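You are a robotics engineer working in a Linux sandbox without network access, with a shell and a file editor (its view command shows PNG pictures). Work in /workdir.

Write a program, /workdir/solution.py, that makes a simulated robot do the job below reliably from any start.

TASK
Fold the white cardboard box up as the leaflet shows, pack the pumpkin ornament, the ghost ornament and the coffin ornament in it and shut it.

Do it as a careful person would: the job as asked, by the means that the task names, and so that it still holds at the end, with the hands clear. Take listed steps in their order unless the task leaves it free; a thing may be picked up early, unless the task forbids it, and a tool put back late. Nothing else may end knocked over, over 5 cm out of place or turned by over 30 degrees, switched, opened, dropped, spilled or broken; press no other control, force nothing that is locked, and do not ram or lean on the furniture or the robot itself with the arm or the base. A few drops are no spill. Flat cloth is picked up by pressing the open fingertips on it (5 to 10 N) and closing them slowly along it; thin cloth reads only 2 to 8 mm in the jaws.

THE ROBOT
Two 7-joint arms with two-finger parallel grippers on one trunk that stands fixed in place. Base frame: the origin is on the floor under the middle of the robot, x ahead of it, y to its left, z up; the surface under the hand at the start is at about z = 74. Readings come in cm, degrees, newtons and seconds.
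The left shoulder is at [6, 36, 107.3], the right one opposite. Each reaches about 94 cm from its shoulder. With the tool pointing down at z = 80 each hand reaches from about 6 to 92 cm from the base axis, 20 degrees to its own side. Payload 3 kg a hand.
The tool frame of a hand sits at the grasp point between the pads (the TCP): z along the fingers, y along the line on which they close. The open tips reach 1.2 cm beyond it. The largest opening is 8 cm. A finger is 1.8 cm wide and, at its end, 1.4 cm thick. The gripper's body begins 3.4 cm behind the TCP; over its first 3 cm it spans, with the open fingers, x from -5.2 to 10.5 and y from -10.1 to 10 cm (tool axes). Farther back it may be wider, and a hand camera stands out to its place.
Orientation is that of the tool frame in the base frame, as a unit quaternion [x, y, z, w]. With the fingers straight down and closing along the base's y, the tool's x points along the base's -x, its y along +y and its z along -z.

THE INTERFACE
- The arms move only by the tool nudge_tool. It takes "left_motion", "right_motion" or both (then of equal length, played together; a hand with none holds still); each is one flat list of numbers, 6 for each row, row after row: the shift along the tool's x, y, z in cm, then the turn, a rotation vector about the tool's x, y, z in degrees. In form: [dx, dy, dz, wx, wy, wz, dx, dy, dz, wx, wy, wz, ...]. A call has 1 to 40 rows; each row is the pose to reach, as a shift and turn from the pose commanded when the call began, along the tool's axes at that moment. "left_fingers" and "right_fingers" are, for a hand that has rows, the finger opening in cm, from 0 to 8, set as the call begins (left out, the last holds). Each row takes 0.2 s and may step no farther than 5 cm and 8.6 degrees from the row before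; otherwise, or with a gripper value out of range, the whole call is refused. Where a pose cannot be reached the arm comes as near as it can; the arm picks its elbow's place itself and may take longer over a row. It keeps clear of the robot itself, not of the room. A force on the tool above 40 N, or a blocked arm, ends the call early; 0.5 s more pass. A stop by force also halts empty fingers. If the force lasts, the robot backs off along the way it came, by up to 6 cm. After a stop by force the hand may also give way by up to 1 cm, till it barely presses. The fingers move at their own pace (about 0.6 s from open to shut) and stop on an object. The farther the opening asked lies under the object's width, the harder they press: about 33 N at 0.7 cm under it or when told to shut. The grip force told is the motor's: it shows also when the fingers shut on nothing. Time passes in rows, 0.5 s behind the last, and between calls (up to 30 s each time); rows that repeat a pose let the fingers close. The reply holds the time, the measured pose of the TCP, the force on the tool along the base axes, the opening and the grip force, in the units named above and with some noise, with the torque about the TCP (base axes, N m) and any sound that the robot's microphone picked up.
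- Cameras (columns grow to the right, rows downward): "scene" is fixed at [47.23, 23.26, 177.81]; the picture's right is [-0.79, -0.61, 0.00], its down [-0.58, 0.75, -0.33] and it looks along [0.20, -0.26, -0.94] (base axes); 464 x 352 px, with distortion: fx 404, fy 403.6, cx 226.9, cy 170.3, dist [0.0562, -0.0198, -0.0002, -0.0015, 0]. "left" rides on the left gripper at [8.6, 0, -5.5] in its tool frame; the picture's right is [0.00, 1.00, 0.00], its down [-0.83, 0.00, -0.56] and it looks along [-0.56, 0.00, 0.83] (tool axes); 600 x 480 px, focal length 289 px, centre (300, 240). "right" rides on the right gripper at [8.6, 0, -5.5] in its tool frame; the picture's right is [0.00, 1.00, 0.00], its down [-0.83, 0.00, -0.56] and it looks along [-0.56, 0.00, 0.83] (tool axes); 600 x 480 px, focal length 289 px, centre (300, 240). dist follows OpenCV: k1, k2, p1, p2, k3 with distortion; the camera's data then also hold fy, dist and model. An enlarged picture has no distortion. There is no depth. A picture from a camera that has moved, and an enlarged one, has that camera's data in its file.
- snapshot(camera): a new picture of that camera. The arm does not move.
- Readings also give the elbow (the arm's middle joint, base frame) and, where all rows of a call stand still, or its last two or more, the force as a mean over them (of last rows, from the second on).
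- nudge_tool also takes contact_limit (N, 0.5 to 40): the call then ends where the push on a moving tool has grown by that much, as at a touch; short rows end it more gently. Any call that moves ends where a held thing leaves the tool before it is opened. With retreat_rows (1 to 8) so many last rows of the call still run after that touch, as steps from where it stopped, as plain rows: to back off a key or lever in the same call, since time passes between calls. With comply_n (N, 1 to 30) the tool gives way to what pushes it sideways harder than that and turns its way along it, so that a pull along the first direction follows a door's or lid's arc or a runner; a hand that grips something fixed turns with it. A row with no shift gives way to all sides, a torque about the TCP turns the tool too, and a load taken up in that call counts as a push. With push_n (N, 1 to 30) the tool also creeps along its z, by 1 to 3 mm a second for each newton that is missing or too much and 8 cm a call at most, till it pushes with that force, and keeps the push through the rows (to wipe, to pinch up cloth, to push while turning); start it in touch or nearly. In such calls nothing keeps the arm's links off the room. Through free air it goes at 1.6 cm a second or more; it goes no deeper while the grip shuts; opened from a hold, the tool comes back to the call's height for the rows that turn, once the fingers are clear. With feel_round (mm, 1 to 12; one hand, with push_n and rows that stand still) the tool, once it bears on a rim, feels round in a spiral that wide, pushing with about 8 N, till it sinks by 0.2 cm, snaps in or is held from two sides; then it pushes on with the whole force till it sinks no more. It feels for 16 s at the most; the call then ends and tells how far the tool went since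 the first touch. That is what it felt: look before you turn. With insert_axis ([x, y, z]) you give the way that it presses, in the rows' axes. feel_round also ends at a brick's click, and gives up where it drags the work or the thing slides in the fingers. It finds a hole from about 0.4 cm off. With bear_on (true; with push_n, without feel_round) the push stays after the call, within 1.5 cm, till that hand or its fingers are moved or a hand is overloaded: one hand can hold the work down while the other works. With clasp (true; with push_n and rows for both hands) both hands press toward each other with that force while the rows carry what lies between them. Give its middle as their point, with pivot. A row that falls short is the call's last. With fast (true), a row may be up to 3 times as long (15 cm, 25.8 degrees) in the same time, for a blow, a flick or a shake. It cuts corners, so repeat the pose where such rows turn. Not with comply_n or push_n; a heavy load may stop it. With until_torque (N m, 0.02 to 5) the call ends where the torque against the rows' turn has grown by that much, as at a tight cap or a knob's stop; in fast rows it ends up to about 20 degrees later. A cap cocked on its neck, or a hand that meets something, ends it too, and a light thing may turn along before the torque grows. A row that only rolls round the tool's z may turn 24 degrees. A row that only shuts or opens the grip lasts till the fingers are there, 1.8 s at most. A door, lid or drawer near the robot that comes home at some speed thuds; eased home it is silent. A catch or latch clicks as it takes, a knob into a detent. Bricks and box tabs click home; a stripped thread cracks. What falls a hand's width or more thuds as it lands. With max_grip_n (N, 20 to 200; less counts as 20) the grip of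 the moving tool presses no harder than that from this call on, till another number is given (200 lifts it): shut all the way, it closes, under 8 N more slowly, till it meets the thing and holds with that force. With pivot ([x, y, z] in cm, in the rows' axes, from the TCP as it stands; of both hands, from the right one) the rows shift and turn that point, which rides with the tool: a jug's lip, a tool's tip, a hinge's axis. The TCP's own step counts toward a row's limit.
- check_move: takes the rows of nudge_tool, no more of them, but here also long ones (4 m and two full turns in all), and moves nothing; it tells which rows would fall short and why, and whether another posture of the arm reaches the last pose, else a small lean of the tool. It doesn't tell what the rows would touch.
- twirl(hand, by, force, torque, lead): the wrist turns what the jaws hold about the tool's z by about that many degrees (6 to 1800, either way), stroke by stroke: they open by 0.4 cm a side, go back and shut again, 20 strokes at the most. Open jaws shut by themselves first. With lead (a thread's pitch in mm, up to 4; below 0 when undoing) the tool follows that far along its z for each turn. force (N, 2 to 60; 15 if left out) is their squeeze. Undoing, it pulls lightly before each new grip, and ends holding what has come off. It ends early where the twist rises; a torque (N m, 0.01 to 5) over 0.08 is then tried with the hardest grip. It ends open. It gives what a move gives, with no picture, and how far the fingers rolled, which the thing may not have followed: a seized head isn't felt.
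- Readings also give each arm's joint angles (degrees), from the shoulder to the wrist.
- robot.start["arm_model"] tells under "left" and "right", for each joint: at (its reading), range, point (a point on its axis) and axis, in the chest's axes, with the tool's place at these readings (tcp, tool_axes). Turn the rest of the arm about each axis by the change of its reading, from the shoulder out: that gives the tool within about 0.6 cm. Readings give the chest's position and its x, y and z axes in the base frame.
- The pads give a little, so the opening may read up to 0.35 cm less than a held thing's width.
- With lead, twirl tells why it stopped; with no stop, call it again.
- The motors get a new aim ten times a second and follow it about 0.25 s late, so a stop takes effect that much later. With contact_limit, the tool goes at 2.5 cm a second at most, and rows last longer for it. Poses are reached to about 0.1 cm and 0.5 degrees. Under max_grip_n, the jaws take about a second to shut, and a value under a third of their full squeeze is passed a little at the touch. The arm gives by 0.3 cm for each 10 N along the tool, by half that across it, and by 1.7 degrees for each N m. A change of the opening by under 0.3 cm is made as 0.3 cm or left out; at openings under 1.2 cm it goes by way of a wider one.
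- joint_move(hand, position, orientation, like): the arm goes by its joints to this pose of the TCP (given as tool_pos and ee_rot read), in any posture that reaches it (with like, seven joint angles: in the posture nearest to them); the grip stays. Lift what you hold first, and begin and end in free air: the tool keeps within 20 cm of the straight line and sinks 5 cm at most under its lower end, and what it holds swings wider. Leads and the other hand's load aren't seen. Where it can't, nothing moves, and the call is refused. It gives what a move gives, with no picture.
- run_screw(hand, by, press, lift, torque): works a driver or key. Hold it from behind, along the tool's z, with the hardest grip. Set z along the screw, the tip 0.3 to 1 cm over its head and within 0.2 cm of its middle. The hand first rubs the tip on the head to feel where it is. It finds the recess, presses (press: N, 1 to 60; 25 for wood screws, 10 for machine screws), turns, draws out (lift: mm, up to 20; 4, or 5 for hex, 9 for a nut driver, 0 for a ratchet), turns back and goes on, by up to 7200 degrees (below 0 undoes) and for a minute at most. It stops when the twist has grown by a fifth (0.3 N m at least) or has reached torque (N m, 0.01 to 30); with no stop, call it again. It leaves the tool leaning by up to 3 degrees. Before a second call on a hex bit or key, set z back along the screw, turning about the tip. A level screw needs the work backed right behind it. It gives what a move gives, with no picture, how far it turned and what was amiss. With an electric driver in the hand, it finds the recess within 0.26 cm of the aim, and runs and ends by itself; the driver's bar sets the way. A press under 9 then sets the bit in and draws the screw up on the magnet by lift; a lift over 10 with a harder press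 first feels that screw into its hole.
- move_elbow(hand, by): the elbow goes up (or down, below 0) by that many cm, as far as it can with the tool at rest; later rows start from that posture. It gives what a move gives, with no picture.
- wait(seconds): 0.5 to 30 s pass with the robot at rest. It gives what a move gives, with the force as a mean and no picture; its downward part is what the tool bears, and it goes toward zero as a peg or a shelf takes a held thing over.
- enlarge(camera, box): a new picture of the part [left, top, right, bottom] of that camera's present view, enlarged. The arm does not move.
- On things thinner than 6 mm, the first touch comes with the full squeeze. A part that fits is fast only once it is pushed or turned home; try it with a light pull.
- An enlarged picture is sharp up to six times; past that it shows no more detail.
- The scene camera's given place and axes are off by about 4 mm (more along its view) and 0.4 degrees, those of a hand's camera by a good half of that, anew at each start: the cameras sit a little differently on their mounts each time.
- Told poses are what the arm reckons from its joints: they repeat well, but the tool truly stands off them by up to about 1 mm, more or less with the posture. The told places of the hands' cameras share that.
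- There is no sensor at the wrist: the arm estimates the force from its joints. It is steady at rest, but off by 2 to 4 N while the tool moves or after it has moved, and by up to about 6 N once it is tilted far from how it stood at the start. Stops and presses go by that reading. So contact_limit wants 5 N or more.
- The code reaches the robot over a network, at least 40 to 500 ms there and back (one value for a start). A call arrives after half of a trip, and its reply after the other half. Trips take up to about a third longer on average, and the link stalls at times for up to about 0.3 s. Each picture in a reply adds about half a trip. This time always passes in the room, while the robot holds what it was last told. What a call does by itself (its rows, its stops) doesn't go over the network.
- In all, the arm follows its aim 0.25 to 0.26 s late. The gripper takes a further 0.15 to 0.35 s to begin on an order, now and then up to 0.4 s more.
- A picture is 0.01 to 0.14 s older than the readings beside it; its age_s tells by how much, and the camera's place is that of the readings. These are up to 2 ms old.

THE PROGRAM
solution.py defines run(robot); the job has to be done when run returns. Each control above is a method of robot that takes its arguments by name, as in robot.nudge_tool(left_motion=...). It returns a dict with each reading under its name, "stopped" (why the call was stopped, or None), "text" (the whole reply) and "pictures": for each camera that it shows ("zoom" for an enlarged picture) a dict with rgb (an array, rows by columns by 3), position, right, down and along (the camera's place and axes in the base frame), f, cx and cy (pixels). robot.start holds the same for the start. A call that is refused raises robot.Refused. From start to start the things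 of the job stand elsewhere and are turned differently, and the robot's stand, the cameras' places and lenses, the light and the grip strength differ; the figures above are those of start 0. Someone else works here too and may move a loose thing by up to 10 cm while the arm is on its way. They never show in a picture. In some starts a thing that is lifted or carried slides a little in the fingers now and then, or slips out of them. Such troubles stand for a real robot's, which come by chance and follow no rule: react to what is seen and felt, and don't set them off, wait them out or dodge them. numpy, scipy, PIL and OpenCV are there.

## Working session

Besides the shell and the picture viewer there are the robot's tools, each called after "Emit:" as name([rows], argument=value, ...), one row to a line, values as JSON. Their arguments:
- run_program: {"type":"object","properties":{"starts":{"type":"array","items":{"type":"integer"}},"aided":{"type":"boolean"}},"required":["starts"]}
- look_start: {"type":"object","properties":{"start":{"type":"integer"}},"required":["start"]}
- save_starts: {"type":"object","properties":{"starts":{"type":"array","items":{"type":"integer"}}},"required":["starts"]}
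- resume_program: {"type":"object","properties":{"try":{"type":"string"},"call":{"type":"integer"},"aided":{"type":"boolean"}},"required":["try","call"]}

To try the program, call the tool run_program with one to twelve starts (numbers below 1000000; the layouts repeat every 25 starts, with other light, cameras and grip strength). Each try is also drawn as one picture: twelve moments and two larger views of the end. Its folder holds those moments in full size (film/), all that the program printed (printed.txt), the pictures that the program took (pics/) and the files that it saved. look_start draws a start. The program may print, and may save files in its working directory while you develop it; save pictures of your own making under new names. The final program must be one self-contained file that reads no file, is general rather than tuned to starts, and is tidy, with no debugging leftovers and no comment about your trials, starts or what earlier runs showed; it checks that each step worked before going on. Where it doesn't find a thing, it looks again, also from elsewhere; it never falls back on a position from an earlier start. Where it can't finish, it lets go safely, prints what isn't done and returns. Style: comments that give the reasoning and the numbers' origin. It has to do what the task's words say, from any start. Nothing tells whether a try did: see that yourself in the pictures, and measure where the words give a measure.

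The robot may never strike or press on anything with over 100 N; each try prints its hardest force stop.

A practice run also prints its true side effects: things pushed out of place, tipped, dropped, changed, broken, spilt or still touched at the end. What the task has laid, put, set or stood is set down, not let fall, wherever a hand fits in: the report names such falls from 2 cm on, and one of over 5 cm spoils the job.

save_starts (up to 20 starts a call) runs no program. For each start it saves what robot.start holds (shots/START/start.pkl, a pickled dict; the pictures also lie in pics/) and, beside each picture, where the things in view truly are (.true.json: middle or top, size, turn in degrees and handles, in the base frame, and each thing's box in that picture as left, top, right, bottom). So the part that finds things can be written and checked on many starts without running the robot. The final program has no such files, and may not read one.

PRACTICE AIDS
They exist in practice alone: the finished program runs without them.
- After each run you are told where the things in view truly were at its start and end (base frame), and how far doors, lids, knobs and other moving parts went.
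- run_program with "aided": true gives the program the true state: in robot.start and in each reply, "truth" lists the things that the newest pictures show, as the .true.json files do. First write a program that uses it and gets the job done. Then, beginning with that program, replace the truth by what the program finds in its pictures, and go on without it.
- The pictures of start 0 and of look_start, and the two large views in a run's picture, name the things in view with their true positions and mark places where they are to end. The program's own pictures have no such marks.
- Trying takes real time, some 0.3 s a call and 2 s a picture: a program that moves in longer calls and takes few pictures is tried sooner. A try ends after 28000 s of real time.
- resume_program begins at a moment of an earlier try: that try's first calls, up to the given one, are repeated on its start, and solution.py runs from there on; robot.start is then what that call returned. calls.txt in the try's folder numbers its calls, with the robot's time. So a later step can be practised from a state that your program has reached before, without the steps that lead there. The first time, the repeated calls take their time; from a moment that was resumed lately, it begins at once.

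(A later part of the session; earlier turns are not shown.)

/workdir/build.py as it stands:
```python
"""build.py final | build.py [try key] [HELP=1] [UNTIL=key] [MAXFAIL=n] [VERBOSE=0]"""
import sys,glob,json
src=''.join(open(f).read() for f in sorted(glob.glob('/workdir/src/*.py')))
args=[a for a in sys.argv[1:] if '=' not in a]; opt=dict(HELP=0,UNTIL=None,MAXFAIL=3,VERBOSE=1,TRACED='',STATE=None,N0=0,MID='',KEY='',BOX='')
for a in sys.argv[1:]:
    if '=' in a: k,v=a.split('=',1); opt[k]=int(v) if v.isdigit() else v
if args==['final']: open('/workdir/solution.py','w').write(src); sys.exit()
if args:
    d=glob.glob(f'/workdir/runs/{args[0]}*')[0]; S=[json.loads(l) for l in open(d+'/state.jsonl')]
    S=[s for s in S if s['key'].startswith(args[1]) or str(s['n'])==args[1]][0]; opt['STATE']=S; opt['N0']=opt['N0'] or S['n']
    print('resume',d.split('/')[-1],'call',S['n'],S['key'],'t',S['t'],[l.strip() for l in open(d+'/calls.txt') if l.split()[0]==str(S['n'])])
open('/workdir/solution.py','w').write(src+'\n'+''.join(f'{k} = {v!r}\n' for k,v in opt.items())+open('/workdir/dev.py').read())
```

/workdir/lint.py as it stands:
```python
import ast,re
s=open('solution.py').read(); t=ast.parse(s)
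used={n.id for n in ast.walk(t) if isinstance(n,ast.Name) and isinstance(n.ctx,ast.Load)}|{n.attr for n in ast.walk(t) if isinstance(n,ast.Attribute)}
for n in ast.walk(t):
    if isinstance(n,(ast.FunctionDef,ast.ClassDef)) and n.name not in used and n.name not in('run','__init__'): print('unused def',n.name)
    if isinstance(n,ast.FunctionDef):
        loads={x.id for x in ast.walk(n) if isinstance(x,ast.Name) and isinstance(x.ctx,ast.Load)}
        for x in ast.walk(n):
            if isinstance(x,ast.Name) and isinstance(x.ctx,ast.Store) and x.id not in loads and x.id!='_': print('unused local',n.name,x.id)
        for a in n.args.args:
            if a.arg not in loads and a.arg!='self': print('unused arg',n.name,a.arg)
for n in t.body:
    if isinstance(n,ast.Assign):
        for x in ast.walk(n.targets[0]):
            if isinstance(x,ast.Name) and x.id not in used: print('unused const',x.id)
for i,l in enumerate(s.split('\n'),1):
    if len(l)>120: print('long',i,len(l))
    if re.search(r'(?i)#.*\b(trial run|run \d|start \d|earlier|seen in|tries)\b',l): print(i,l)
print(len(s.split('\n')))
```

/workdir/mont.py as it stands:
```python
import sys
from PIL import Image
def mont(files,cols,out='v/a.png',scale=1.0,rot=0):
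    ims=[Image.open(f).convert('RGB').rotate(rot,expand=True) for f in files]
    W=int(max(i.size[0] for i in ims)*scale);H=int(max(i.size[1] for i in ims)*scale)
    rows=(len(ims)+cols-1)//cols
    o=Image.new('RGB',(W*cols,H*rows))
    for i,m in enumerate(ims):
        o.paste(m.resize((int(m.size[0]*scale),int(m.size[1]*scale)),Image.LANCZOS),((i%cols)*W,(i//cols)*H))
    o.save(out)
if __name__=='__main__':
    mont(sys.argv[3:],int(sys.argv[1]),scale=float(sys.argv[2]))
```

```bash
cd /workdir && python3 build.py final && python3 lint.py; wc -l solution.py; tail -60 solution.py; cat /tmp/mont.py
```

```text
1738
1737 solution.py
        self.press_lid_home()
        for hand in (back, front):
            self.release(hand)
            self.station(hand)
        self.wait(5)  # a lid that isn't held by its flap opens within this time
        self.check_shut()
        self.station(back, out=LID_STATION)
        self.station(front, leaning(0, -self.box.v))
        self.level_top()  # each tilt of the box has eased the tabs up a little
        self.station(front)
        self.check_shut()

    # ---- when something goes wrong

    def let_go(self):
        """Open a little, back away along the fingers, and then each hand to its own side."""
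        for stage in ("open", "back", "aside"):
            for hand, side in zip(HANDS, (1, -1)):
                here = self.pose(hand)
                try:
                    if stage == "open":
                        self.move(hand, here, fingers=min(8, self.opening(hand) + 1), step=0.5, hold=3,
                                  max_grip_n=200)
                    elif here.place[2] < CLEAR:
                        shift = here.axes[:, 2] * -4 if stage == "back" else np.array([0, 8 * side, 6])
                        self.move(hand, here.shifted(shift), step=1)
                except Trouble:
                    pass  # a hand that is stopped here still gets its next stage


def run(robot):
    job = Job(robot)
    # What is to be done, the step that does it, and the creases that it may leave at any angle.
    plan = [
        ("find the blank", lambda: job.strip or job.find_box(), ()),
        ("raise the sides", job.raise_sides, [side_name(su) for su in (1, -1)]),
        ("fold the back ears", lambda: job.fold_ears(1), [ear_name(su, 1) for su in (1, -1)]),
        ("fold the front ears", lambda: job.fold_ears(-1), [ear_name(su, -1) for su in (1, -1)]),
        ("lock the front wall", job.lock_front_wall, ["front wall", "wall top", "inner wall"]),
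        ("raise the back wall", job.raise_back_wall, ["back wall"]),
        ("lay the lid back", job.lay_lid_back, ["back wall"]),
        ("fold the flap and the wings", job.fold_lid_panels, ["flap", wing_name(1), wing_name(-1)]),
        *((f"pack the {name}", lambda name=name: job.pack(name), ()) for name in SLOTS),
        ("shut the lid", job.shut, ["back wall", "lid", "flap"]),
        ("take the hands away", lambda: [job.park(hand) for hand in HANDS], ()),
    ]
    for number, (what, step, creases) in enumerate(plan):
        for attempt in range(4):
            try:
                if attempt:
                    job.find_box(creases)
                step()
                break
            except (Trouble, robot.Refused, ValueError) as trouble:  # the last if a picture gives nothing to fit
                print(f"Trying to {what}: {trouble}")
                job.let_go()
        else:
            print("Not done:", "; ".join(entry[0] for entry in plan[number:]))
            return
    print("The box is folded, packed and shut.")
import glob, json, os, numpy as np
from PIL import Image, ImageDraw
runs = sorted(glob.glob('/workdir/runs/067_*'))
tiles=[]
for r in runs:
    js = sorted(glob.glob(r+'/pics/*_right.json'))
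    steep=[]
    for j in js:
        d=json.load(open(j))
        if d['along'][2]<-0.8 and d['position'][2]<95: steep.append(j)
    allp = sorted(glob.glob(r+'/pics/*.png'))
    for p in (steep[-1].replace('.json','.png'), allp[-1]):
        im=Image.open(p).convert('RGB').crop((130,0,470,330))
        ImageDraw.Draw(im).text((4,4), os.path.basename(r)[4:]+' '+os.path.basename(p), fill=(255,255,0))
        tiles.append(im)
W=6
M=Image.new('RGB',(340*W,330*((len(tiles)+W-1)//W)))
for i,t in enumerate(tiles): M.paste(t,(340*(i%W),330*(i//W)))
os.makedirs('/workdir/v',exist_ok=True)
M.save('/workdir/v/a.png')
```

```bash
cd /workdir && sed -n 1,430p solution.py
```

```text
"""Fold the mailer box from its flat blank, pack the three ornaments and shut it.

Units are cm, degrees, newtons and seconds. Places on the box are given as (u, v, z):
u runs across it, away from the robot, v along it toward the lid, z up from the table.
"""
from collections import namedtuple
from itertools import cycle

import cv2
import numpy as np
from scipy import ndimage
from scipy.optimize import least_squares
from scipy.spatial.transform import Rotation

UP = np.array([0.0, 0.0, 1.0])
HANDS = ("left", "right")
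TABLE = 74.0  # height of the work surface, as the task gives it


class Trouble(Exception):
    """A step did not come out as it should."""


class Dropped(Trouble):
    """The robot reports that what it held has left the fingers."""


# ---------------------------------------------------------------- small maths

def sind(angle):
    return np.sin(np.radians(angle))


def cosd(angle):
    return np.cos(np.radians(angle))


def unit(vector):
    return np.asarray(vector, float) / np.linalg.norm(vector)


def turn(axis, angle):
    """Rotation matrix about an axis."""
    return Rotation.from_rotvec(unit(axis) * angle, degrees=True).as_matrix()


def wrapped(angle):
    return (angle + 180) % 360 - 180


def ramp(value, low, high):
    """0 at low, 1 at high, and no more beyond them."""
    return np.clip((value - low) / (high - low), 0, 1)


def both_halves(half):
    return half + [(-x, y) for x, y in half[::-1]]


def steps(start, end, size):
    """Evenly spaced values after start up to end, at most size apart."""
    return np.linspace(start, end, max(1, int(np.ceil(abs(end - start) / size))) + 1)[1:]


# -------------------------------------------------------------------- the box

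# The die-cut blank, measured in rectified close-up pictures. Each number is a crease.
CARD = 0.28      # thickness
SIDE = 7.65      # u of the side walls' creases
END = 8.15       # v of the front and back walls' creases
EAR = 7.88       # v of the ears' creases
WALL = 4.91      # from a wall's crease to its top
HEIGHT = WALL + CARD / 2
WING = 7.29      # u of the wings' creases
LID = 15.22      # from the lid's crease to the flap's
INNER_END = 18.45  # -v of the inner wall's free edge, between its tabs
FLAP_END = 32.38   # v of the flap's free edge
WING_WIDTH = 4.02
WHERE = {1: "far", -1: "near"}
WHICH = {1: "back", -1: "front"}


def side_name(su):
    return f"{WHERE[su]} side"


def ear_name(su, sv):
    return f"{WHERE[su]} {WHICH[sv]} ear"


def wing_name(su):
    return f"{WHERE[su]} wing"


def blank_panels():
    """name: (parent, point on its crease, crease axis, convex outline); parents come first."""
    top, flap = END + WALL, END + WALL + LID
    panels = {
        "base": (None, None, None, both_halves([(SIDE, -END), (SIDE, END)])),
        "front wall": ("base", (0, -END), (-1, 0), both_halves([(7.8, -top), (7.8, -END)])),
        "wall top": ("front wall", (0, -top), (-1, 0), both_halves([(7.4, -13.7), (7.4, -top)])),
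        "inner wall": ("wall top", (0, -13.7), (-1, 0), both_halves([(7.09, -INNER_END), (7.4, -13.7)])),
        "back wall": ("base", (0, END), (1, 0), both_halves([(SIDE, END), (SIDE, top)])),
        "lid": ("back wall", (0, top), (1, 0), both_halves([(WING, top), (WING, flap)])),
        "flap": ("lid", (0, flap), (1, 0), both_halves([(6.71, flap), (5.55, FLAP_END)])),
    }
    for su in (1, -1):
        def mirrored(outline):
            return [(su * u, v) for u, v in outline][::su]

        panels[side_name(su)] = ("base", (su * SIDE, 0), (0, -su), mirrored(
            [(SIDE, -EAR), (12.55, -EAR), (12.55, EAR), (SIDE, EAR)]))
        panels[ear_name(su, -1)] = (side_name(su), (0, -EAR), (-1, 0), mirrored(
            [(8, -EAR), (8, -13.8), (11.37, -13.8), (12.36, -11.82), (12.36, -EAR)]))
        panels[ear_name(su, 1)] = (side_name(su), (0, EAR), (1, 0), mirrored(
            [(8, EAR), (12.36, EAR), (12.36, 11.45), (11.37, 13.43), (8, 13.43)]))
        panels[wing_name(su)] = ("lid", (su * WING, 0), (0, -su), mirrored(
            [(WING, 13.7), (8.04, 13.85), (8.85, 14.38), (9.72, 15.3), (10.53, 16.6),
             (11.31, 18.17), (11.31, 26.03), (WING, 27.62)]))
        panels[f"{WHERE[su]} tab"] = ("inner wall", (0, -INNER_END), (-1, 0), mirrored(
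            [(2.5, -18.74), (5.9, -18.74), (5.9, -INNER_END), (2.5, -INNER_END)]))
    return {name: (*hinge, np.array(outline)) for name, (*hinge, outline) in panels.items()}


PANELS = blank_panels()
# Once the inner wall's tabs are in their slots, they hold all these creases at fixed angles.
TRAY = {"front wall": 89.5, "wall top": 88, "inner wall": 91,
        **{side_name(su): 89 for su in WHERE}, **{ear_name(su, sv): 90 for su in WHERE for sv in WHICH}}
# Where the three creases at each end of the box come to rest after each stroke.
FRONT_SHAPES = {stroke: dict(zip(("front wall", "wall top", "inner wall"), angles)) for stroke, angles in
                (("lifted", (0, 7, 0)), ("raised", (51, 32, 3)), ("rolled", (52, 48, 58)))}
BACK_SHAPES = {stroke: dict(zip(("back wall", "lid", "flap"), angles)) for stroke, angles in
               (("raised", (21, 0, 62)), ("swung", (48, 41, 62)), ("shut", (88, 92, 87)))}


def hanging_on(creases):
    """The panels that move with any of these creases."""
    family = list(creases)
    for name, (parent, *_) in PANELS.items():
        if parent in family and name not in family:
            family.append(name)
    return family


def apart_from(creases):
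    return [name for name in PANELS if name not in hanging_on(creases)]


def within(outline, points):
    """Which points lie inside a convex, anticlockwise outline."""
    along = np.roll(outline, -1, axis=0) - outline
    offset = points[:, None, :2] - outline
    return (along[:, 0] * offset[..., 1] - along[:, 1] * offset[..., 0] >= 0).all(axis=1)


class Box:
    """Where the box stands and how far each crease is folded."""

    def __init__(self, x, y, yaw, angles=None):
        self.x, self.y, self.yaw = x, y, wrapped(yaw)
        self.angles = dict(angles or {})
        self.locked = self.angles.get("front wall", 0) > 82  # unlocked, it springs much further back
        if self.locked:
            self.angles.update(TRAY)
        self.origin = np.array([x, y, TABLE])
        self.v = np.array([-sind(yaw), cosd(yaw), 0.0])
        self.lid_side = 1 if self.v[1] > 0 else -1  # +1 with the lid to the robot's left
        self.u = np.cross(self.v, UP) * self.lid_side
        # Each hand works at the end that lies on its own side, so the arms never cross.
        self.back, self.front = HANDS[::self.lid_side]

    def at(self, u, v, z):
        return self.origin + self.u * u + self.v * v + UP * z

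    def holds(self, point):
        """Whether a thing with its middle there is well inside the walls."""
        return max(abs((point - self.origin) @ axis) for axis in (self.u, self.v)) < 6.8

    def moved(self, x, y, yaw):
        return Box(x, y, yaw, self.angles)

    def folded(self, angles):
        return Box(self.x, self.y, self.yaw, {**self.angles, **angles})

    def frames(self):
        """name: (matrix, offset) that take a point of the flat blank to the base frame."""
        frames = {"base": (np.column_stack([self.u, self.v, UP]), self.origin)}
        for name, (parent, point, axis, _) in PANELS.items():
            if parent:
                fold = turn([*axis, 0], self.angles.get(name, 0))
                point = np.array([*point, CARD / 2])
                matrix, offset = frames[parent]
                frames[name] = (matrix @ fold, matrix @ (point - fold @ point) + offset)
        return frames

    def corners(self):
        """name: the panel's corners in the base frame."""
        return {name: np.insert(PANELS[name][3], 2, CARD / 2, axis=1) @ matrix.T + offset
                for name, (matrix, offset) in self.frames().items()}


# --------------------------------------------------------------------- vision

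FINGER_ROW = 310  # a hand's own fingers fill its camera's picture from this row down
# Shares of the box's edges that a fit finds in place. Shade and the hands hide up to a third of them.
GOOD_FIT, CLEAR_FIT = 0.55, 0.8


class Picture:
    """A hand camera's picture. blockers are (centre, radius) balls around the other arm."""

    def __init__(self, camera, data, mount=np.zeros(6), blockers=()):
        self.camera, self.data, self.mount, self.blockers = camera, data, mount, blockers
        self.rgb = np.asarray(data["rgb"], np.float32)
        # Card is far brighter than the mat in red and than the wood in blue.
        white = cv2.GaussianBlur((self.rgb[..., 0] + 2 * self.rgb[..., 2]) / 3, (0, 0), 0.7)
        self.white = white / np.percentile(white, 97)
        self.log = cv2.GaussianBlur(np.log(self.rgb + 15), (0, 0), 0.7)

    def place(self, mount=None):
        """The camera's position and axes, put right by the error of its mount."""
        mount = self.mount if mount is None else mount
        axes = np.column_stack([self.data[key] for key in ("right", "down", "along")])
        position = np.asarray(self.data["position"]) + axes @ mount[:3]
        return position, axes @ Rotation.from_rotvec(mount[3:], degrees=True).as_matrix()

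    def project(self, points, mount=None):
        position, axes = self.place(mount)
        local = (np.asarray(points) - position) @ axes
        slopes = local[..., :2] / np.maximum(local[..., 2:], 0.1)
        # Pixel centres lie at half-integers in the camera's data and at integers in the array.
        return slopes * self.data["f"] + [self.data["cx"] - 0.5, self.data["cy"] - 0.5]

    def shows(self, points):
        """Which points are inside the picture and not behind a hand or an arm."""
        pixels = self.project(points)
        seen = ((pixels > 3) & (pixels < [self.white.shape[1] - 4, FINGER_ROW])).all(axis=-1)
        eye = self.place()[0]
        rays = points - eye
        for centre, radius in self.blockers:
            share = np.clip(rays @ (centre - eye) / (rays * rays).sum(-1), 0, 1)
            seen &= np.linalg.norm(eye + rays * share[..., None] - centre, axis=-1) > radius
        return seen


class Plan:
    """A picture redrawn as seen from straight above; rows run along x and columns along y."""

    def __init__(self, picture, xs, ys, height, scale, tint=1):
        self.corner, self.scale = np.array([xs[0], ys[0]]), scale
        self.x, self.y = np.meshgrid(np.arange(*xs, 1 / scale), np.arange(*ys, 1 / scale), indexing="ij")
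        points = np.dstack([self.x, self.y, np.full_like(self.x, height)])
        self.rgb = cv2.remap(picture.rgb, np.float32(picture.project(points)), None, cv2.INTER_LINEAR) / tint
        self.seen, self.eye = picture.shows(points), picture.place()[0]


def card_tint(box, pictures):
    """The colour cast of these pictures of the flat blank, which is white."""
    points = np.array([box.at(u, v, CARD) for u in range(-6, 7, 2) for v in range(-6, 27, 2)])
    colour = np.median(np.concatenate([
        picture.rgb[tuple(np.int32(picture.project(points)[picture.shows(points)]).T[::-1])]
        for picture in pictures]), axis=0)
    return colour / colour.mean()


def shadow(box, eye, corner, scale, shape, panels=PANELS):
    """Mask of the table that those panels of the box hide from the eye."""
    mask = np.zeros(shape, np.uint8)
    for points in map(box.corners().get, panels):
        flat = points + (points - eye) * ((points[:, 2:] - TABLE) / (eye[2] - points[:, 2:]))
        cv2.fillConvexPoly(mask, np.int32((flat[:, 1::-1] - corner[::-1]) * scale * 16), 1, shift=4)
    return mask


def search_box(pictures, last=None, creases=()):
    """Rough pose of the box: where it is brightest against its surround.

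    Without a last pose it looks for the flat blank all over the mat. The panels on the creases
    named may stand at any angle, so they count neither way.
    """
    scale, half = 2, 38  # px per cm, and cm from the base's middle that hold the whole blank
    plans, whites = [Plan(picture, (20, 115), (-50, 70), TABLE, scale) for picture in pictures], []
    for plan in plans:
        red, green, blue = cv2.split(plan.rgb)
        greenness = np.where(plan.seen & (green > blue), green / (red + 10), 0)
        mat = greenness > np.percentile(greenness[plan.seen], 90)
        white = ramp(blue / np.median(blue[mat]), 1, 2)  # card is more than twice as blue as the mat
        whites.append(np.float32(np.where(plan.seen, white, 0.5)))
    x, y = plans[0].x, plans[0].y
    start, reach, swing = (last, 14, 42) if last else (Box(x.mean(), y.mean(), 0), np.inf, 180)
    matches = []
    for yaw in start.yaw + np.arange(-swing, swing + 1, 3):
        box = start.moved(start.x, start.y, yaw)
        score = np.where(np.hypot(x - start.x, y - start.y) > reach, -np.inf, 0)
        for plan, white in zip(plans, whites):
            frame = plan.eye, start.origin[:2] - half, scale, (2 * half * scale + 1,) * 2
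            inside = shadow(box, *frame, apart_from(creases))
            covered = shadow(box, *frame) | shadow(box.folded(dict.fromkeys(creases, 0)), *frame)
            ring = cv2.dilate(inside, np.ones((7, 7), np.uint8)) & (1 - covered)
            score += cv2.filter2D(white, -1, np.float32(inside / inside.sum() - ring / ring.sum()))
        cell = np.unravel_index(score.argmax(), score.shape)
        matches.append((score[cell], x[cell], y[cell], yaw))
    # Turned end for end the blank covers much the same ground, so its edges decide.
    best = max(matches)
    rival = max(match for match in matches if abs(wrapped(match[3] - best[3])) > 20)
    return best_fit(fit_box(start.moved(*match[1:]), pictures, apart_from(creases), reach=1.5)
                    for match in (best, rival))


def free_strip(pictures, box):
    """The y range in which the mat is bare, or under the blank, all across the working depth."""
    scale, free = 4, False
    for picture in pictures:
        plan = Plan(picture, (54, 76), (-50, 60), TABLE, scale, card_tint(box, [picture]))
        under = shadow(box, plan.eye, plan.corner, scale, plan.x.shape)
        red, green, blue = cv2.split(cv2.GaussianBlur(plan.rgb, (0, 0), 0.7))
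        mat = plan.seen & (green > 1.2 * red) & (green > blue)  # green/red is about 1.43 on it and 0.8 on wood
        free = free | mat | (cv2.dilate(under, np.ones((7, 7), np.uint8)) > 0)
    # Crumbs and the mat's grid lines are under 1 cm across.
    free = ~ndimage.binary_opening(~free, np.ones((scale, scale)))
    labels, _ = ndimage.label(free.all(axis=0))
    ys = plan.y[0][labels == np.bincount(labels[labels > 0]).argmax()]
    return ys[0], ys[-1]


def rim_samples():
    """Points every half cm round each panel, with the outward direction and whether the edge is cut."""
    names, points, outward = [], [], []
    for name, (*_, outline) in PANELS.items():
        for a, b in zip(outline, np.roll(outline, -1, axis=0)):
            count = int(np.linalg.norm(b - a) / 0.5)
            for share in np.linspace(0, 1, count + 1)[1:-1]:
                names.append(name)
                points.append([*(a + (b - a) * share), 0])
                outward.append(np.cross(unit([*(b - a), 0]), UP))
    points, outward = np.array(points), np.array(outward)
    joined = [within(panel[3], points + 0.05 * outward) for panel in PANELS.values()]
    # The folded wall's top, lit from above between two shaded faces, shows like a cut strip.
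    top = np.array(names) == "wall top"
    points[top] += outward[top] * CARD / 2
    return np.array(names), points, outward, ~np.any(joined, axis=0) | top


RIM_NAME, RIM_POINT, RIM_OUTWARD, RIM_CUT = rim_samples()
RIM_PANEL = np.array([list(PANELS).index(name) for name in RIM_NAME])


def placed(frames, panel, points):
    """Points of the flat blank, each on the panel with that index, in the base frame."""
    matrices, offsets = (np.array(part) for part in zip(*(frames[name] for name in PANELS)))
    return np.einsum("nij,nj->ni", matrices[panel], points) + offsets[panel]


def first_hit(frames, eye, points):
    """How far beyond each point its ray from the eye first meets card; negative if before it."""
    nearest = np.full(len(points), np.inf)
    for name, (matrix, offset) in frames.items():
        start, rays = (eye - offset) @ matrix, (points - eye) @ matrix
        for face in (0, CARD):
            share = (face - start[2]) / np.where(np.abs(rays[:, 2]) < 1e-6, 1e-6, rays[:, 2])
            hit = (share > 0) & within(PANELS[name][3], start + rays * share[:, None])
            nearest = np.where(hit, np.minimum(nearest, share), nearest)
    return (nearest - 1) * np.linalg.norm(points - eye, axis=1)


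def edge_axes(picture, rim, along):
    """Pixels of points on an edge, and the directions across and along the edge there."""
    pixels = picture.project(rim)
    tangent = picture.project(along) - pixels
    tangent /= np.linalg.norm(tangent, axis=1, keepdims=True) + 1e-9
    return pixels, tangent[:, ::-1] * [1, -1], tangent


def cross_sections(pixels, normal, tangent, offsets):
    """Spots at those offsets across each edge. Three side by side even out the pattern of the flutes."""
    return (pixels[:, None, None] + normal[:, None, None] * offsets[:, None, None]
            + tangent[:, None, None] * np.array([-1.5, 0, 1.5])[:, None])


class Edges:
    """The places in a picture at which a white face of the box should give way to something darker.

    That is so at each cut edge, whose flutes are dark, and at a crease with the table behind it.
    """

    def __init__(self, box, picture, panels=PANELS):
        frames, eye = box.frames(), picture.place()[0]
        pick = np.isin(RIM_NAME, list(panels))
        panel, local, outward = RIM_PANEL[pick], RIM_POINT[pick].copy(), RIM_OUTWARD[pick]
        rim = placed(frames, panel, local)
        facing = ((placed(frames, panel, local + UP) - rim) * (eye - rim)).sum(1)
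        local[:, 2] = CARD * (facing > 0)
        rim, along, inner, outer = (placed(frames, panel, local + shift) for shift in (
            0, 0.1 * np.cross(UP, outward), -0.6 * outward, 0.55 * outward))
        pixels, normal, tangent = edge_axes(picture, rim, along)
        width = ((pixels - picture.project(inner)) * normal).sum(1)
        normal *= np.sign(width)[:, None]
        beyond = first_hit(frames, eye, outer)
        use = (picture.shows(rim) & (np.abs(width) > 0.8)       # not seen edge-on
               & (first_hit(frames, eye, rim) > -0.3) & (first_hit(frames, eye, inner) > -0.3)
               & np.where(RIM_CUT[pick], beyond > 0.5, np.isinf(beyond)))  # no slit to a neighbour
        self.picture, self.panel, self.local = picture, panel[use], local[use]
        self.pixels, self.normal, self.tangent = pixels[use], normal[use], tangent[use]

    def drops(self, offsets):
        """The fall in whiteness per px at these offsets along each normal."""
        def profile(shift):
            spots = cross_sections(self.pixels, self.normal, self.tangent, offsets + shift)
            return ndimage.map_coordinates(self.picture.white, [spots[..., 1], spots[..., 0]],
                                           order=1, mode="nearest").mean(-1)
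        return profile(-0.5) - profile(0.5)

    def find(self, reach):
        """Look for each edge within reach px; sets found (px) and weight (0 where there is none)."""
        offsets = np.arange(-reach, reach + 0.1, 0.25)
        drops = np.maximum(self.drops(offsets), 0)
        peak = (drops * (1 - 0.4 * np.abs(offsets) / reach)).argmax(axis=1)
        near = drops ** 2 * (np.abs(offsets - offsets[peak, None]) < 1.3) + 1e-12
        self.found = self.pixels + self.normal * (near @ offsets / near.sum(1))[:, None]
        # Card against the mat falls by about 0.2 a px, grain and print by under 0.02.
        self.weight = np.clip((drops[np.arange(len(peak)), peak] - 0.02) / 0.06, 0, 1)

    def misses(self, frames, mount):
        pixels = self.picture.project(placed(frames, self.panel, self.local), mount)
        return ((self.found - pixels) * self.normal).sum(1)


def fit_box(box, pictures, panels=PANELS, calibrate=False, reach=0.9):
    """Fit the box's pose and its bent creases to those panels' edges, first sought within reach cm.
```

```bash
cd /workdir && sed -n 430,860p solution.py
```

```text
    With calibrate, the errors of the cameras' mounts are fitted too and left in the pictures.
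    Gives the box and the share of its edges that were found in place, 0 if they don't fix the pose.
    """
    creases = [name for name in panels if box.angles.get(name) and not (box.locked and name in TRAY)]
    cameras = sorted({picture.camera for picture in pictures}) if calibrate else []
    # Pose, swelling of bright areas by blur (px), creases, mounts: first guess and how far it may be off.
    guess = np.array([box.x, box.y, box.yaw, 0] + [box.angles.get(name, 0) for name in creases]
                     + [0] * 6 * len(cameras), float)
    spread = np.array([5, 5, 10, 0.3] + [5] * len(creases) + [0.25] * 6 * len(cameras))

    def unpack(values):
        mounts = dict(zip(cameras, values[4 + len(creases):].reshape(-1, 6)))
        return box.moved(*values[:3]).folded(dict(zip(creases, values[4:]))), mounts

    def misses(values):
        trial, mounts = unpack(values)
        frames = trial.frames()
        return np.concatenate([edges.misses(frames, mounts.get(edges.picture.camera))
                               for edges in views]) - values[3]

    values = guess.copy()
    for stage in (1, 0.5, 0.25, 0):
        trial, mounts = unpack(values)
        views, widest = [], 0
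        for picture in pictures:
            picture.mount = mounts.get(picture.camera, picture.mount)
            views.append(Edges(trial, picture, panels))
            distance = np.linalg.norm(picture.place()[0] - box.origin)
            pixels = max(2.5, stage * reach * picture.data["f"] / distance)
            views[-1].find(pixels)
            widest = max(widest, pixels)
        weight = np.concatenate([edges.weight for edges in views])
        if weight.sum() < 20:
            return box, 0.0
        for scale in (widest / 2, widest / 5):  # px; misses beyond this count less and less
            trust = np.sqrt(weight / (1 + (misses(values) / scale) ** 2) ** 2)
            result = least_squares(lambda x: np.r_[trust * misses(x), (x - guess) / spread], values,
                                   method="lm", max_nfev=8 * len(values))
            values = result.x
    trial, mounts = unpack(values)
    for picture in pictures:
        picture.mount = mounts.get(picture.camera, picture.mount)
    doubt = np.sqrt(np.diag(np.linalg.inv(result.jac.T @ result.jac)))
    share = np.mean((weight > 0.15) & (np.abs(misses(values)) < 1.5))
    return trial, share if doubt[:2].max() < 0.3 else 0.0


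def best_fit(fits):
    return max(fits, key=lambda fit: fit[1])[0]


def locate(box, pictures, panels=PANELS):
    """The fit from that pose or, unless it is clearly right, the best from eight poses round it."""
    best, share = fit_box(box, pictures, panels)
    for angle in range(0, 360, 45):
        if share > CLEAR_FIT:
            break
        other = fit_box(box.moved(box.x + 1.5 * cosd(angle), box.y + 1.5 * sind(angle), box.yaw), pictures, panels)
        if other[1] > share + 0.05:
            best, share = other
    return best, share


def edge_support(box, pictures, name):
    """How well the edges of one panel, and of those on it, show where the box has them.

    A face may be in shade or seen edge-on, so any sharp change of colour counts as an edge.
    """
    family, frames = hanging_on([name]), box.frames()
    sharp = RIM_CUT & ((RIM_NAME != "wall top") | (box.angles.get("wall top", 0) > 45))
    for child in family[1:]:
        _, point, (x, y), _ = PANELS[child]
        if box.angles.get(child, 0) > 45:
            sharp |= (RIM_NAME == child) & (np.abs((RIM_POINT[:, :2] - point) @ [y, -x]) < 0.01)
    pick = sharp & np.isin(RIM_NAME, family)
    rim, along = (placed(frames, RIM_PANEL[pick], RIM_POINT[pick] + UP * CARD / 2 + shift)
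                  for shift in (0, 0.1 * np.cross(UP, RIM_OUTWARD[pick])))
    total = 0
    for picture in pictures:
        spots = cross_sections(*edge_axes(picture, rim, along), np.arange(-3, 4))
        profile = cv2.remap(picture.log, np.float32(spots.reshape(len(rim), -1, 2)), None, cv2.INTER_LINEAR)
        change = np.abs(np.diff(profile.reshape(*spots.shape[:3], 3).mean(2), axis=1)).max(axis=(1, 2))
        seen = picture.shows(rim) & (first_hit(frames, picture.place()[0], rim) > -0.5)
        # Grain and flutes change by under 4 % a px, edges by 20. A missing edge speaks against the box.
        total += ((ramp(change, 0.04, 0.2) - 0.3) * seen).sum()
    return total


def scan_crease(box, pictures, name):
    """The box with one crease at the angle that shows best; as it is, if that shows half as well."""
    shapes = [box] + [box.folded(shape) for shape in FRONT_SHAPES.values() if name == "front wall"]
    trials = [shape.folded({name: angle}) for shape in shapes for angle in range(0, 100, 3)]  # none stays bent further
    supports = [edge_support(trial, pictures, name) for trial in trials]
    enough = max(supports) - abs(max(supports)) / 2 - 1
    return box if edge_support(box, pictures, name) > enough else trials[np.argmax(supports)]


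def refit(box, pictures, creases):
    """Like locate, but those creases may stand at any angle."""
    if creases:
        rough, share = locate(box, pictures, apart_from(creases))
        box = rough if share > GOOD_FIT else box
    for crease in creases:
        box = scan_crease(box, pictures, crease)
    return locate(box, pictures)


# Outline, marks on the face and the best grip's place along the length, from rectified close-ups.
Ornament = namedtuple("Ornament", "outline marks grip width")
ORNAMENTS = {
    "ghost": Ornament(both_halves([(2.07, -2.55), (1.85, 0.9), (1.5, 1.9), (0.6, 2.6)]),
                      [(-0.53, 1.0), (0.53, 1.0), (0, -0.25)], 0.0, 4.1),
    "coffin": Ornament(both_halves([(1.07, -2.7), (1.88, 1.0), (1.05, 2.7)]),
                       [(-0.75, 0.5), (0, 0.5), (0.7, 0.6)], 0.5, 3.8),
    "pumpkin": Ornament(both_halves([(1.15, -2.45), (2.1, -1.7), (2.55, -0.6), (2.35, 0.4), (1.6, 1.2),
                                     (0.45, 1.55), (0.3, 2.3)]),
                        [(-0.75, 0.2), (0.75, 0.2), (-0.7, -1.2), (0.7, -1.2)], -0.5, 5.1),
}
ORNAMENT_TOP = TABLE + 2.3  # 1.8 thick; halfway between lying on the mat and on the 0.9 board


def likeness(name, plan):
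    """0 to 1 for each spot: how much it has that ornament's colour. Ratios don't mind the light."""
    red, green, blue = cv2.split(plan.rgb + 1)
    if name == "coffin":  # blue/green is about 1.8 and red/green 1.6
        return np.float32(ramp(blue / green, 1.2, 1.45) * ramp(red / green, 1.1, 1.3) * plan.seen)
    if name == "pumpkin":  # green/red is about 0.5, and over 0.7 on wood
        like, light = ramp(green / red, 0.68, 0.58) * ramp(blue / green, 0.9, 0.7), red
    else:  # both ratios are about 1; blue/red is under 0.7 on wood, green/red 1.4 on the mat and 0.6 on the coffin
        like = ramp(blue / red, 0.7, 0.82) * ramp(green / red, 1.3, 1.18) * ramp(green / red, 0.72, 0.82)
        light = blue
    # Their marks and shaded sides have much the same hue, but are far darker than the face.
    brightest = ndimage.maximum_filter(light * (like > 0.5), int(1.5 * plan.scale)) + 1
    return np.float32(like * ramp(light / brightest, 0.6, 0.85) * plan.seen)


Patch = namedtuple("Patch", "middle across width mask")


def find_patch(name, plan, box, near):
    """The nearest patch of that ornament's colour and size, whichever way up it is; None if there is none."""
    like = ndimage.binary_fill_holes(likeness(name, plan) > 0.5)
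    labels, count = ndimage.label(ndimage.binary_opening(like, np.ones((plan.scale // 2,) * 2)))
    patches = []
    for label in range(1, count + 1):
        mask = labels == label
        centre, sides, angle = cv2.minAreaRect(np.float32(np.c_[plan.x[mask], plan.y[mask]]))
        middle, angle = np.r_[centre, ORNAMENT_TOP], angle + 90 * (sides[0] > sides[1])
        on_card = np.isfinite(first_hit(box.frames(), plan.eye, middle[None]))[0]
        if min(sides) > 1 and 3 < max(sides) < 8 and not (on_card and name == "ghost"):  # it is as white as card
            patches.append(Patch(middle, np.array([cosd(angle), sind(angle), 0]), min(sides), mask))
    return min(patches, key=lambda patch: np.linalg.norm(patch.middle - near), default=None)


def match_ornament(name, plan, patch=None):
    """Best (score, middle, direction of its head); given a patch, by its outline alone.

    The score is 0.65 to 0.9 where colour, outline and face agree, and under 0.4 for the colour alone.
    """
    ornament, half = ORNAMENTS[name], int(4 * plan.scale)
    like, face = (np.float32(patch.mask), 0) if patch else (likeness(name, plan), 0.5)
    best = (-np.inf,)
    for angle in range(0, 360, 4):
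        head, across = np.array([cosd(angle), sind(angle)]), np.array([sind(angle), -cosd(angle)])

        def pixels(points):  # in sixteenths, column first
            return np.int32((np.array(points) @ [across, head] * plan.scale + half)[:, ::-1] * 16)

        body, marks = np.zeros((2, 2 * half + 1, 2 * half + 1), np.uint8)
        cv2.fillPoly(body, [pixels(ornament.outline)], 1, shift=4)
        for mark in pixels(ornament.marks):
            cv2.circle(marks, tuple(map(int, mark)), int(0.2 * plan.scale * 16), 1, -1, shift=4)
        ring = cv2.dilate(body, np.ones((plan.scale + 1,) * 2, np.uint8)) - body
        body -= marks
        score = cv2.filter2D(like, -1, np.float32(body / body.sum() - face * marks / marks.sum()
                                                  - ring / ring.sum() / 2), borderType=cv2.BORDER_CONSTANT)
        # A thing that is cut off by the picture's edge would seem to have an outline there.
        score[ndimage.minimum_filter(plan.seen, 6 * plan.scale, mode="constant") == 0] = 0
        cell = np.unravel_index(score.argmax(), score.shape)
        if score[cell] > best[0]:
            best = score[cell], np.array([plan.x[cell], plan.y[cell], ORNAMENT_TOP]), np.r_[head, 0]
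    return best


# --------------------------------------------------------------------- motion

# The hand in its tool frame, from the robot's description and from touching the table.
TIP = 1.18       # the fingertips end this far beyond the tool's point
THICK = 1.38     # a fingertip, along the closing line
HALF_WIDE = 0.9  # half a fingertip, across that line
PALM = -3.4
CAMERA = np.array([8.6, 0, -5.5])
STIFFNESS = 33   # N for each cm by which a hand stays behind its aim
SHOULDER = {"left": np.array([6, 36, 0]), "right": np.array([6, -36, 0])}  # seen from above
CLEAR = TABLE + 16  # at this height the tool's point passes over everything on the mat


class Pose(namedtuple("Pose", "place axes")):
    def shifted(self, shift):
        return Pose(self.place + shift, self.axes)

    def up(self, rise):
        return self.shifted(UP * rise)

    def at_least(self, height):
        return self.up(max(0, height - self.place[2]))

    def turned(self, centre, axis, angle):
        matrix = turn(axis, angle)
        return Pose(centre + matrix @ (self.place - centre), matrix @ self.axes)


def tool_axes(fingers, camera):
    """The tool's axes from where its fingers point and on which side its camera is."""
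    z = unit(fingers)
    x = unit(camera - z * (camera @ z))
    return np.column_stack([x, np.cross(z, x), z])


def leaning(lean, toward, camera_on_top=True):
    """Axes of a hand that leans that way and closes across it."""
    camera = UP * sind(lean) - toward * cosd(lean)
    return tool_axes(-toward * sind(lean) - UP * cosd(lean), camera if camera_on_top else -camera)


def upright(heading):
    """Axes of a hand that points down, its camera turned that far from the robot's side."""
    return tool_axes(-UP, -np.array([cosd(heading), sind(heading), 0]))


def heading_of(axes):
    return np.degrees(np.arctan2(-axes[1, 0], -axes[0, 0]))


def tip_corners(axes, opening=0):
    """The corners of the fingers' ends, from the tool's point."""
    return np.array([[x, side * (opening / 2 + y), TIP] for x in (-HALF_WIDE, HALF_WIDE)
                     for side in (-1, 1) for y in (0, THICK)]) @ axes.T


def resting(axes, point, opening=0):
    """The pose in which the fingertips' lowest edge has its middle on the point."""
    corners = tip_corners(axes, opening)
    return Pose(point - corners[corners[:, 2] < corners[:, 2].min() + 0.02].mean(0), axes)


def part_at(axes, part, point):
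    """The pose that puts a part of the hand, given in the tool frame, on the point."""
    return Pose(point - axes @ part, axes)


def against(axes, crease, flat, angle, radius):
    """Shut fingers against the outer face of a panel, which lay along flat and stands at angle."""
    along, outward = flat * cosd(angle) + UP * sind(angle), flat * sind(angle) - UP * cosd(angle)
    corners = tip_corners(axes)
    gaps = corners @ outward
    weights = np.exp((gaps.min() - gaps) / 0.12)  # so the touch passes smoothly from corner to corner
    touch = weights @ corners / weights.sum()
    touch += outward * (gaps.min() - touch @ outward)
    return Pose(crease + along * radius + outward * CARD / 2 - touch, axes)


def between(start, way, step, swing):
    """Poses from start through the way, at most step cm and swing degrees apart."""
    rows = []
    for end in way:
        spin = Rotation.from_matrix(start.axes.T @ end.axes).as_rotvec()
        size = max(np.linalg.norm(end.place - start.place) / step, np.degrees(np.linalg.norm(spin)) / swing)
        rows += [Pose(start.place + (end.place - start.place) * share,
                      start.axes @ Rotation.from_rotvec(spin * share).as_matrix())
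                 for share in steps(0, 1, 1 / max(1, size - 1e-6))]
        start = end
    return rows


class Arms:
    """Moves the hands through poses in the base frame.

    The robot takes rows relative to the pose it was last told, so that aim is kept here. A hand
    presses by being aimed into the work, and how far it lags behind tells the force more finely
    than the force reading does.
    """

    def __init__(self, robot):
        self.robot, self.reading = robot, robot.start
        self.aim = {hand: self.pose(hand) for hand in HANDS}
        self.clicks = 0

    def pose(self, hand):
        return Pose(np.array(self.reading[f"{hand}_tool_pos"], float),
                    Rotation.from_quat(self.reading[f"{hand}_ee_rot"]).as_matrix())

    def lag(self, hand):
        return self.pose(hand).place - self.aim[hand].place

    def opening(self, hand):
        return self.reading[f"{hand}_grip_width"]

    def wait(self, seconds):
        self.reading = self.robot.wait(seconds=seconds)

    def motion(self, hand, rows):
        place, axes = self.aim[hand]
        return {f"{hand}_motion": [round(float(number), 4) for row in rows for number in (
            *axes.T @ (row.place - place), *Rotation.from_matrix(axes.T @ row.axes).as_rotvec(degrees=True))]}

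    def reaches(self, hand, way):
        return "every row is in reach" in self.robot.check_move(**self.motion(hand, way))["text"]

    def move(self, hand, *way, fingers=None, step=3.5, swing=8, hold=0, **options):
        """Go through the poses, step cm in each 0.2 s row, and stay for hold rows."""
        rows = between(self.aim[hand], way or [self.aim[hand]], step, swing)
        rows += rows[-1:] * hold
        if fingers is not None:
            options[f"{hand}_fingers"] = fingers
        while rows:
            batch, rows = rows[:40], rows[40:]
            self.reading = self.robot.nudge_tool(**self.motion(hand, batch), **options)
            options.pop(f"{hand}_fingers", None)
            text, stopped = self.reading["text"], self.reading["stopped"]
            self.clicks += sum(line.count("click") for line in text.splitlines() if line.startswith("heard"))
            if stopped:  # a stop leaves both hands aimed where they are
                self.aim = {each: self.pose(each) for each in HANDS}
                raise (Dropped if "held thing" in stopped else Trouble)(stopped)
            if "out of reach" in text:
                self.aim[hand] = self.pose(hand)
                raise Trouble(f"the {hand} hand fell short of a pose")
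            self.aim[hand] = batch[-1]

    def work(self, hand, *way, **options):
        """A move with card between the fingers; card that gives is taken for a dropped thing."""
        way = way or [self.aim[hand]]
        for _ in range(3):
            try:
                return self.move(hand, *way, **options)
            except Dropped:
                way = way[-1:]
        raise Trouble("the card keeps slipping from the fingers")

    def fly(self, hand, pose, fingers=None, height=CLEAR):
        """Up, across and down to a pose in free air."""
        start, end = self.aim[hand].at_least(height), pose.at_least(height)
        if start.place[2] > self.aim[hand].place[2]:
            self.move(hand, start)
        headings = heading_of(start.axes), heading_of(end.axes)
        # The wrist can't swing the camera round by the far side.
        by_way = [Pose((start.place + end.place) / 2, upright(np.mean(headings)))] * int(np.ptp(headings) > 100)
        self.move(hand, *by_way, end, fingers=fingers)
        if end.place[2] > pose.place[2]:
            self.move(hand, pose, step=1.3)  # slow enough for the force stop to act in time

    def park(self, hand):
        """Beside the table, out of the other hand's way and view. A joint move also makes the aim exact."""
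        pose = Pose(SHOULDER[hand] * [1, 1.15, 1] + [32, 0, TABLE + 26], upright(0))
        # It is set upright while still well out; leaning close to the shoulder, it would twist the arm.
        aside = pose.shifted([np.clip(self.aim[hand].place[0] - pose.place[0], 0, 18), 0, 0])
        self.move(hand, self.aim[hand].at_least(CLEAR), Pose(aside.place, self.aim[hand].axes))
        self.fly(hand, aside)
        self.move(hand, pose)
        self.reading = self.robot.joint_move(
            hand=hand, position=pose.place.tolist(), orientation=Rotation.from_matrix(pose.axes).as_quat().tolist(),
            like=self.robot.start[f"{hand}_joint angles"])

    def raise_elbow(self, hand):
        """An elbow that has drifted inward would bring the wrist down on the other arm."""
        self.reading = self.robot.move_elbow(hand=hand, by=10)

    def feel(self, hand, pose, depth):
        """Sink from the pose, 10 N at a time, till the hand rests on something. Gives its height."""
        self.move(hand, pose, step=0.5, hold=1)
        idle = self.lag(hand)[2]
        for sunk in steps(0, depth, 0.3):
            self.move(hand, pose.up(-sunk), step=0.2, hold=1)
            if self.lag(hand)[2] - idle > 0.13:
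                return self.pose(hand).place[2]
        raise Trouble(f"the {hand} hand felt nothing where it should have touched")

    def press(self, hand, pose, force, touching=False):
        """Press down on what lies at the pose with about that force, and stay so."""
        self.work(hand, pose.up(0 if touching else 0.4), step=0.4, hold=2)
        idle = 0 if touching else self.reading[f"{hand}_force"][2]
        # A loaded arm gives outward by 0.015 cm for each N, so the aim is drawn in by as much.
        inward = unit((SHOULDER[hand] - pose.place) * [1, 1, 0]) * 0.015
        depth, expected = 0.25, 5
        for _ in range(6):
            self.work(hand, pose.up(-depth).shifted(inward * expected), step=0.2, hold=3)
            felt = self.reading[f"{hand}_force"][2] - idle
            if felt > force - 3:
                return
            deeper = min(0.7, (force - felt) / STIFFNESS)
            depth, expected = depth + deeper, min(force, felt + 28 * deeper)
        if felt < force / 2:
            raise Trouble(f"the {hand} hand found nothing to press on")

    def release(self, hand):
        """End a press and rise clear."""
        here = Pose(self.pose(hand).place, self.aim[hand].axes)
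        self.work(hand, here.up(0.2), here.up(1.5), step=0.4)


# -------------------------------------------------------------------- looking

# The middle of the part of a hand's picture that its fingers leave free, in the tool frame.
SIGHT = np.array([-sind(17.6), 0, cosd(17.6)])
HAND_BALLS = [((0, 0, -1), 3), ((0, -6.5, -7), 5), ((0, 0, -7), 6), ((0, 6.5, -7), 5), (CAMERA, 3),
              ((0, 0, -14), 6)]
WRIST = np.array([0, 0, -21])


def toward_shoulder(hand, place, line):
    """Axes of an upright hand with its camera along the line, on the side the wrist manages best."""
    return tool_axes(-UP, line if line @ (SHOULDER[hand] - place) > 0 else -line)


def overhead(hand, target, height, spin=0):
    """An upright hand that looks at the target, drawn in to a reach that is easy at that height."""
    out = (target - SHOULDER[hand]) * [1, 1, 0]
    place = SHOULDER[hand] + out * min(1, 66 / np.linalg.norm(out)) + UP * (TABLE + height)
    return Pose(place, upright(np.degrees(np.arctan2(out[1], out[0])) + spin))


class Lookout(Arms):
    """Keeps track of where the box is and how far it is folded."""

    def __init__(self, robot):
        super().__init__(robot)
        self.box = None
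        self.mounts = dict.fromkeys(HANDS, np.zeros(6))
        self.spins = cycle((0, 12, -12))  # so that a second search sees the mat a little differently
        self.strip = self.tint = None
```

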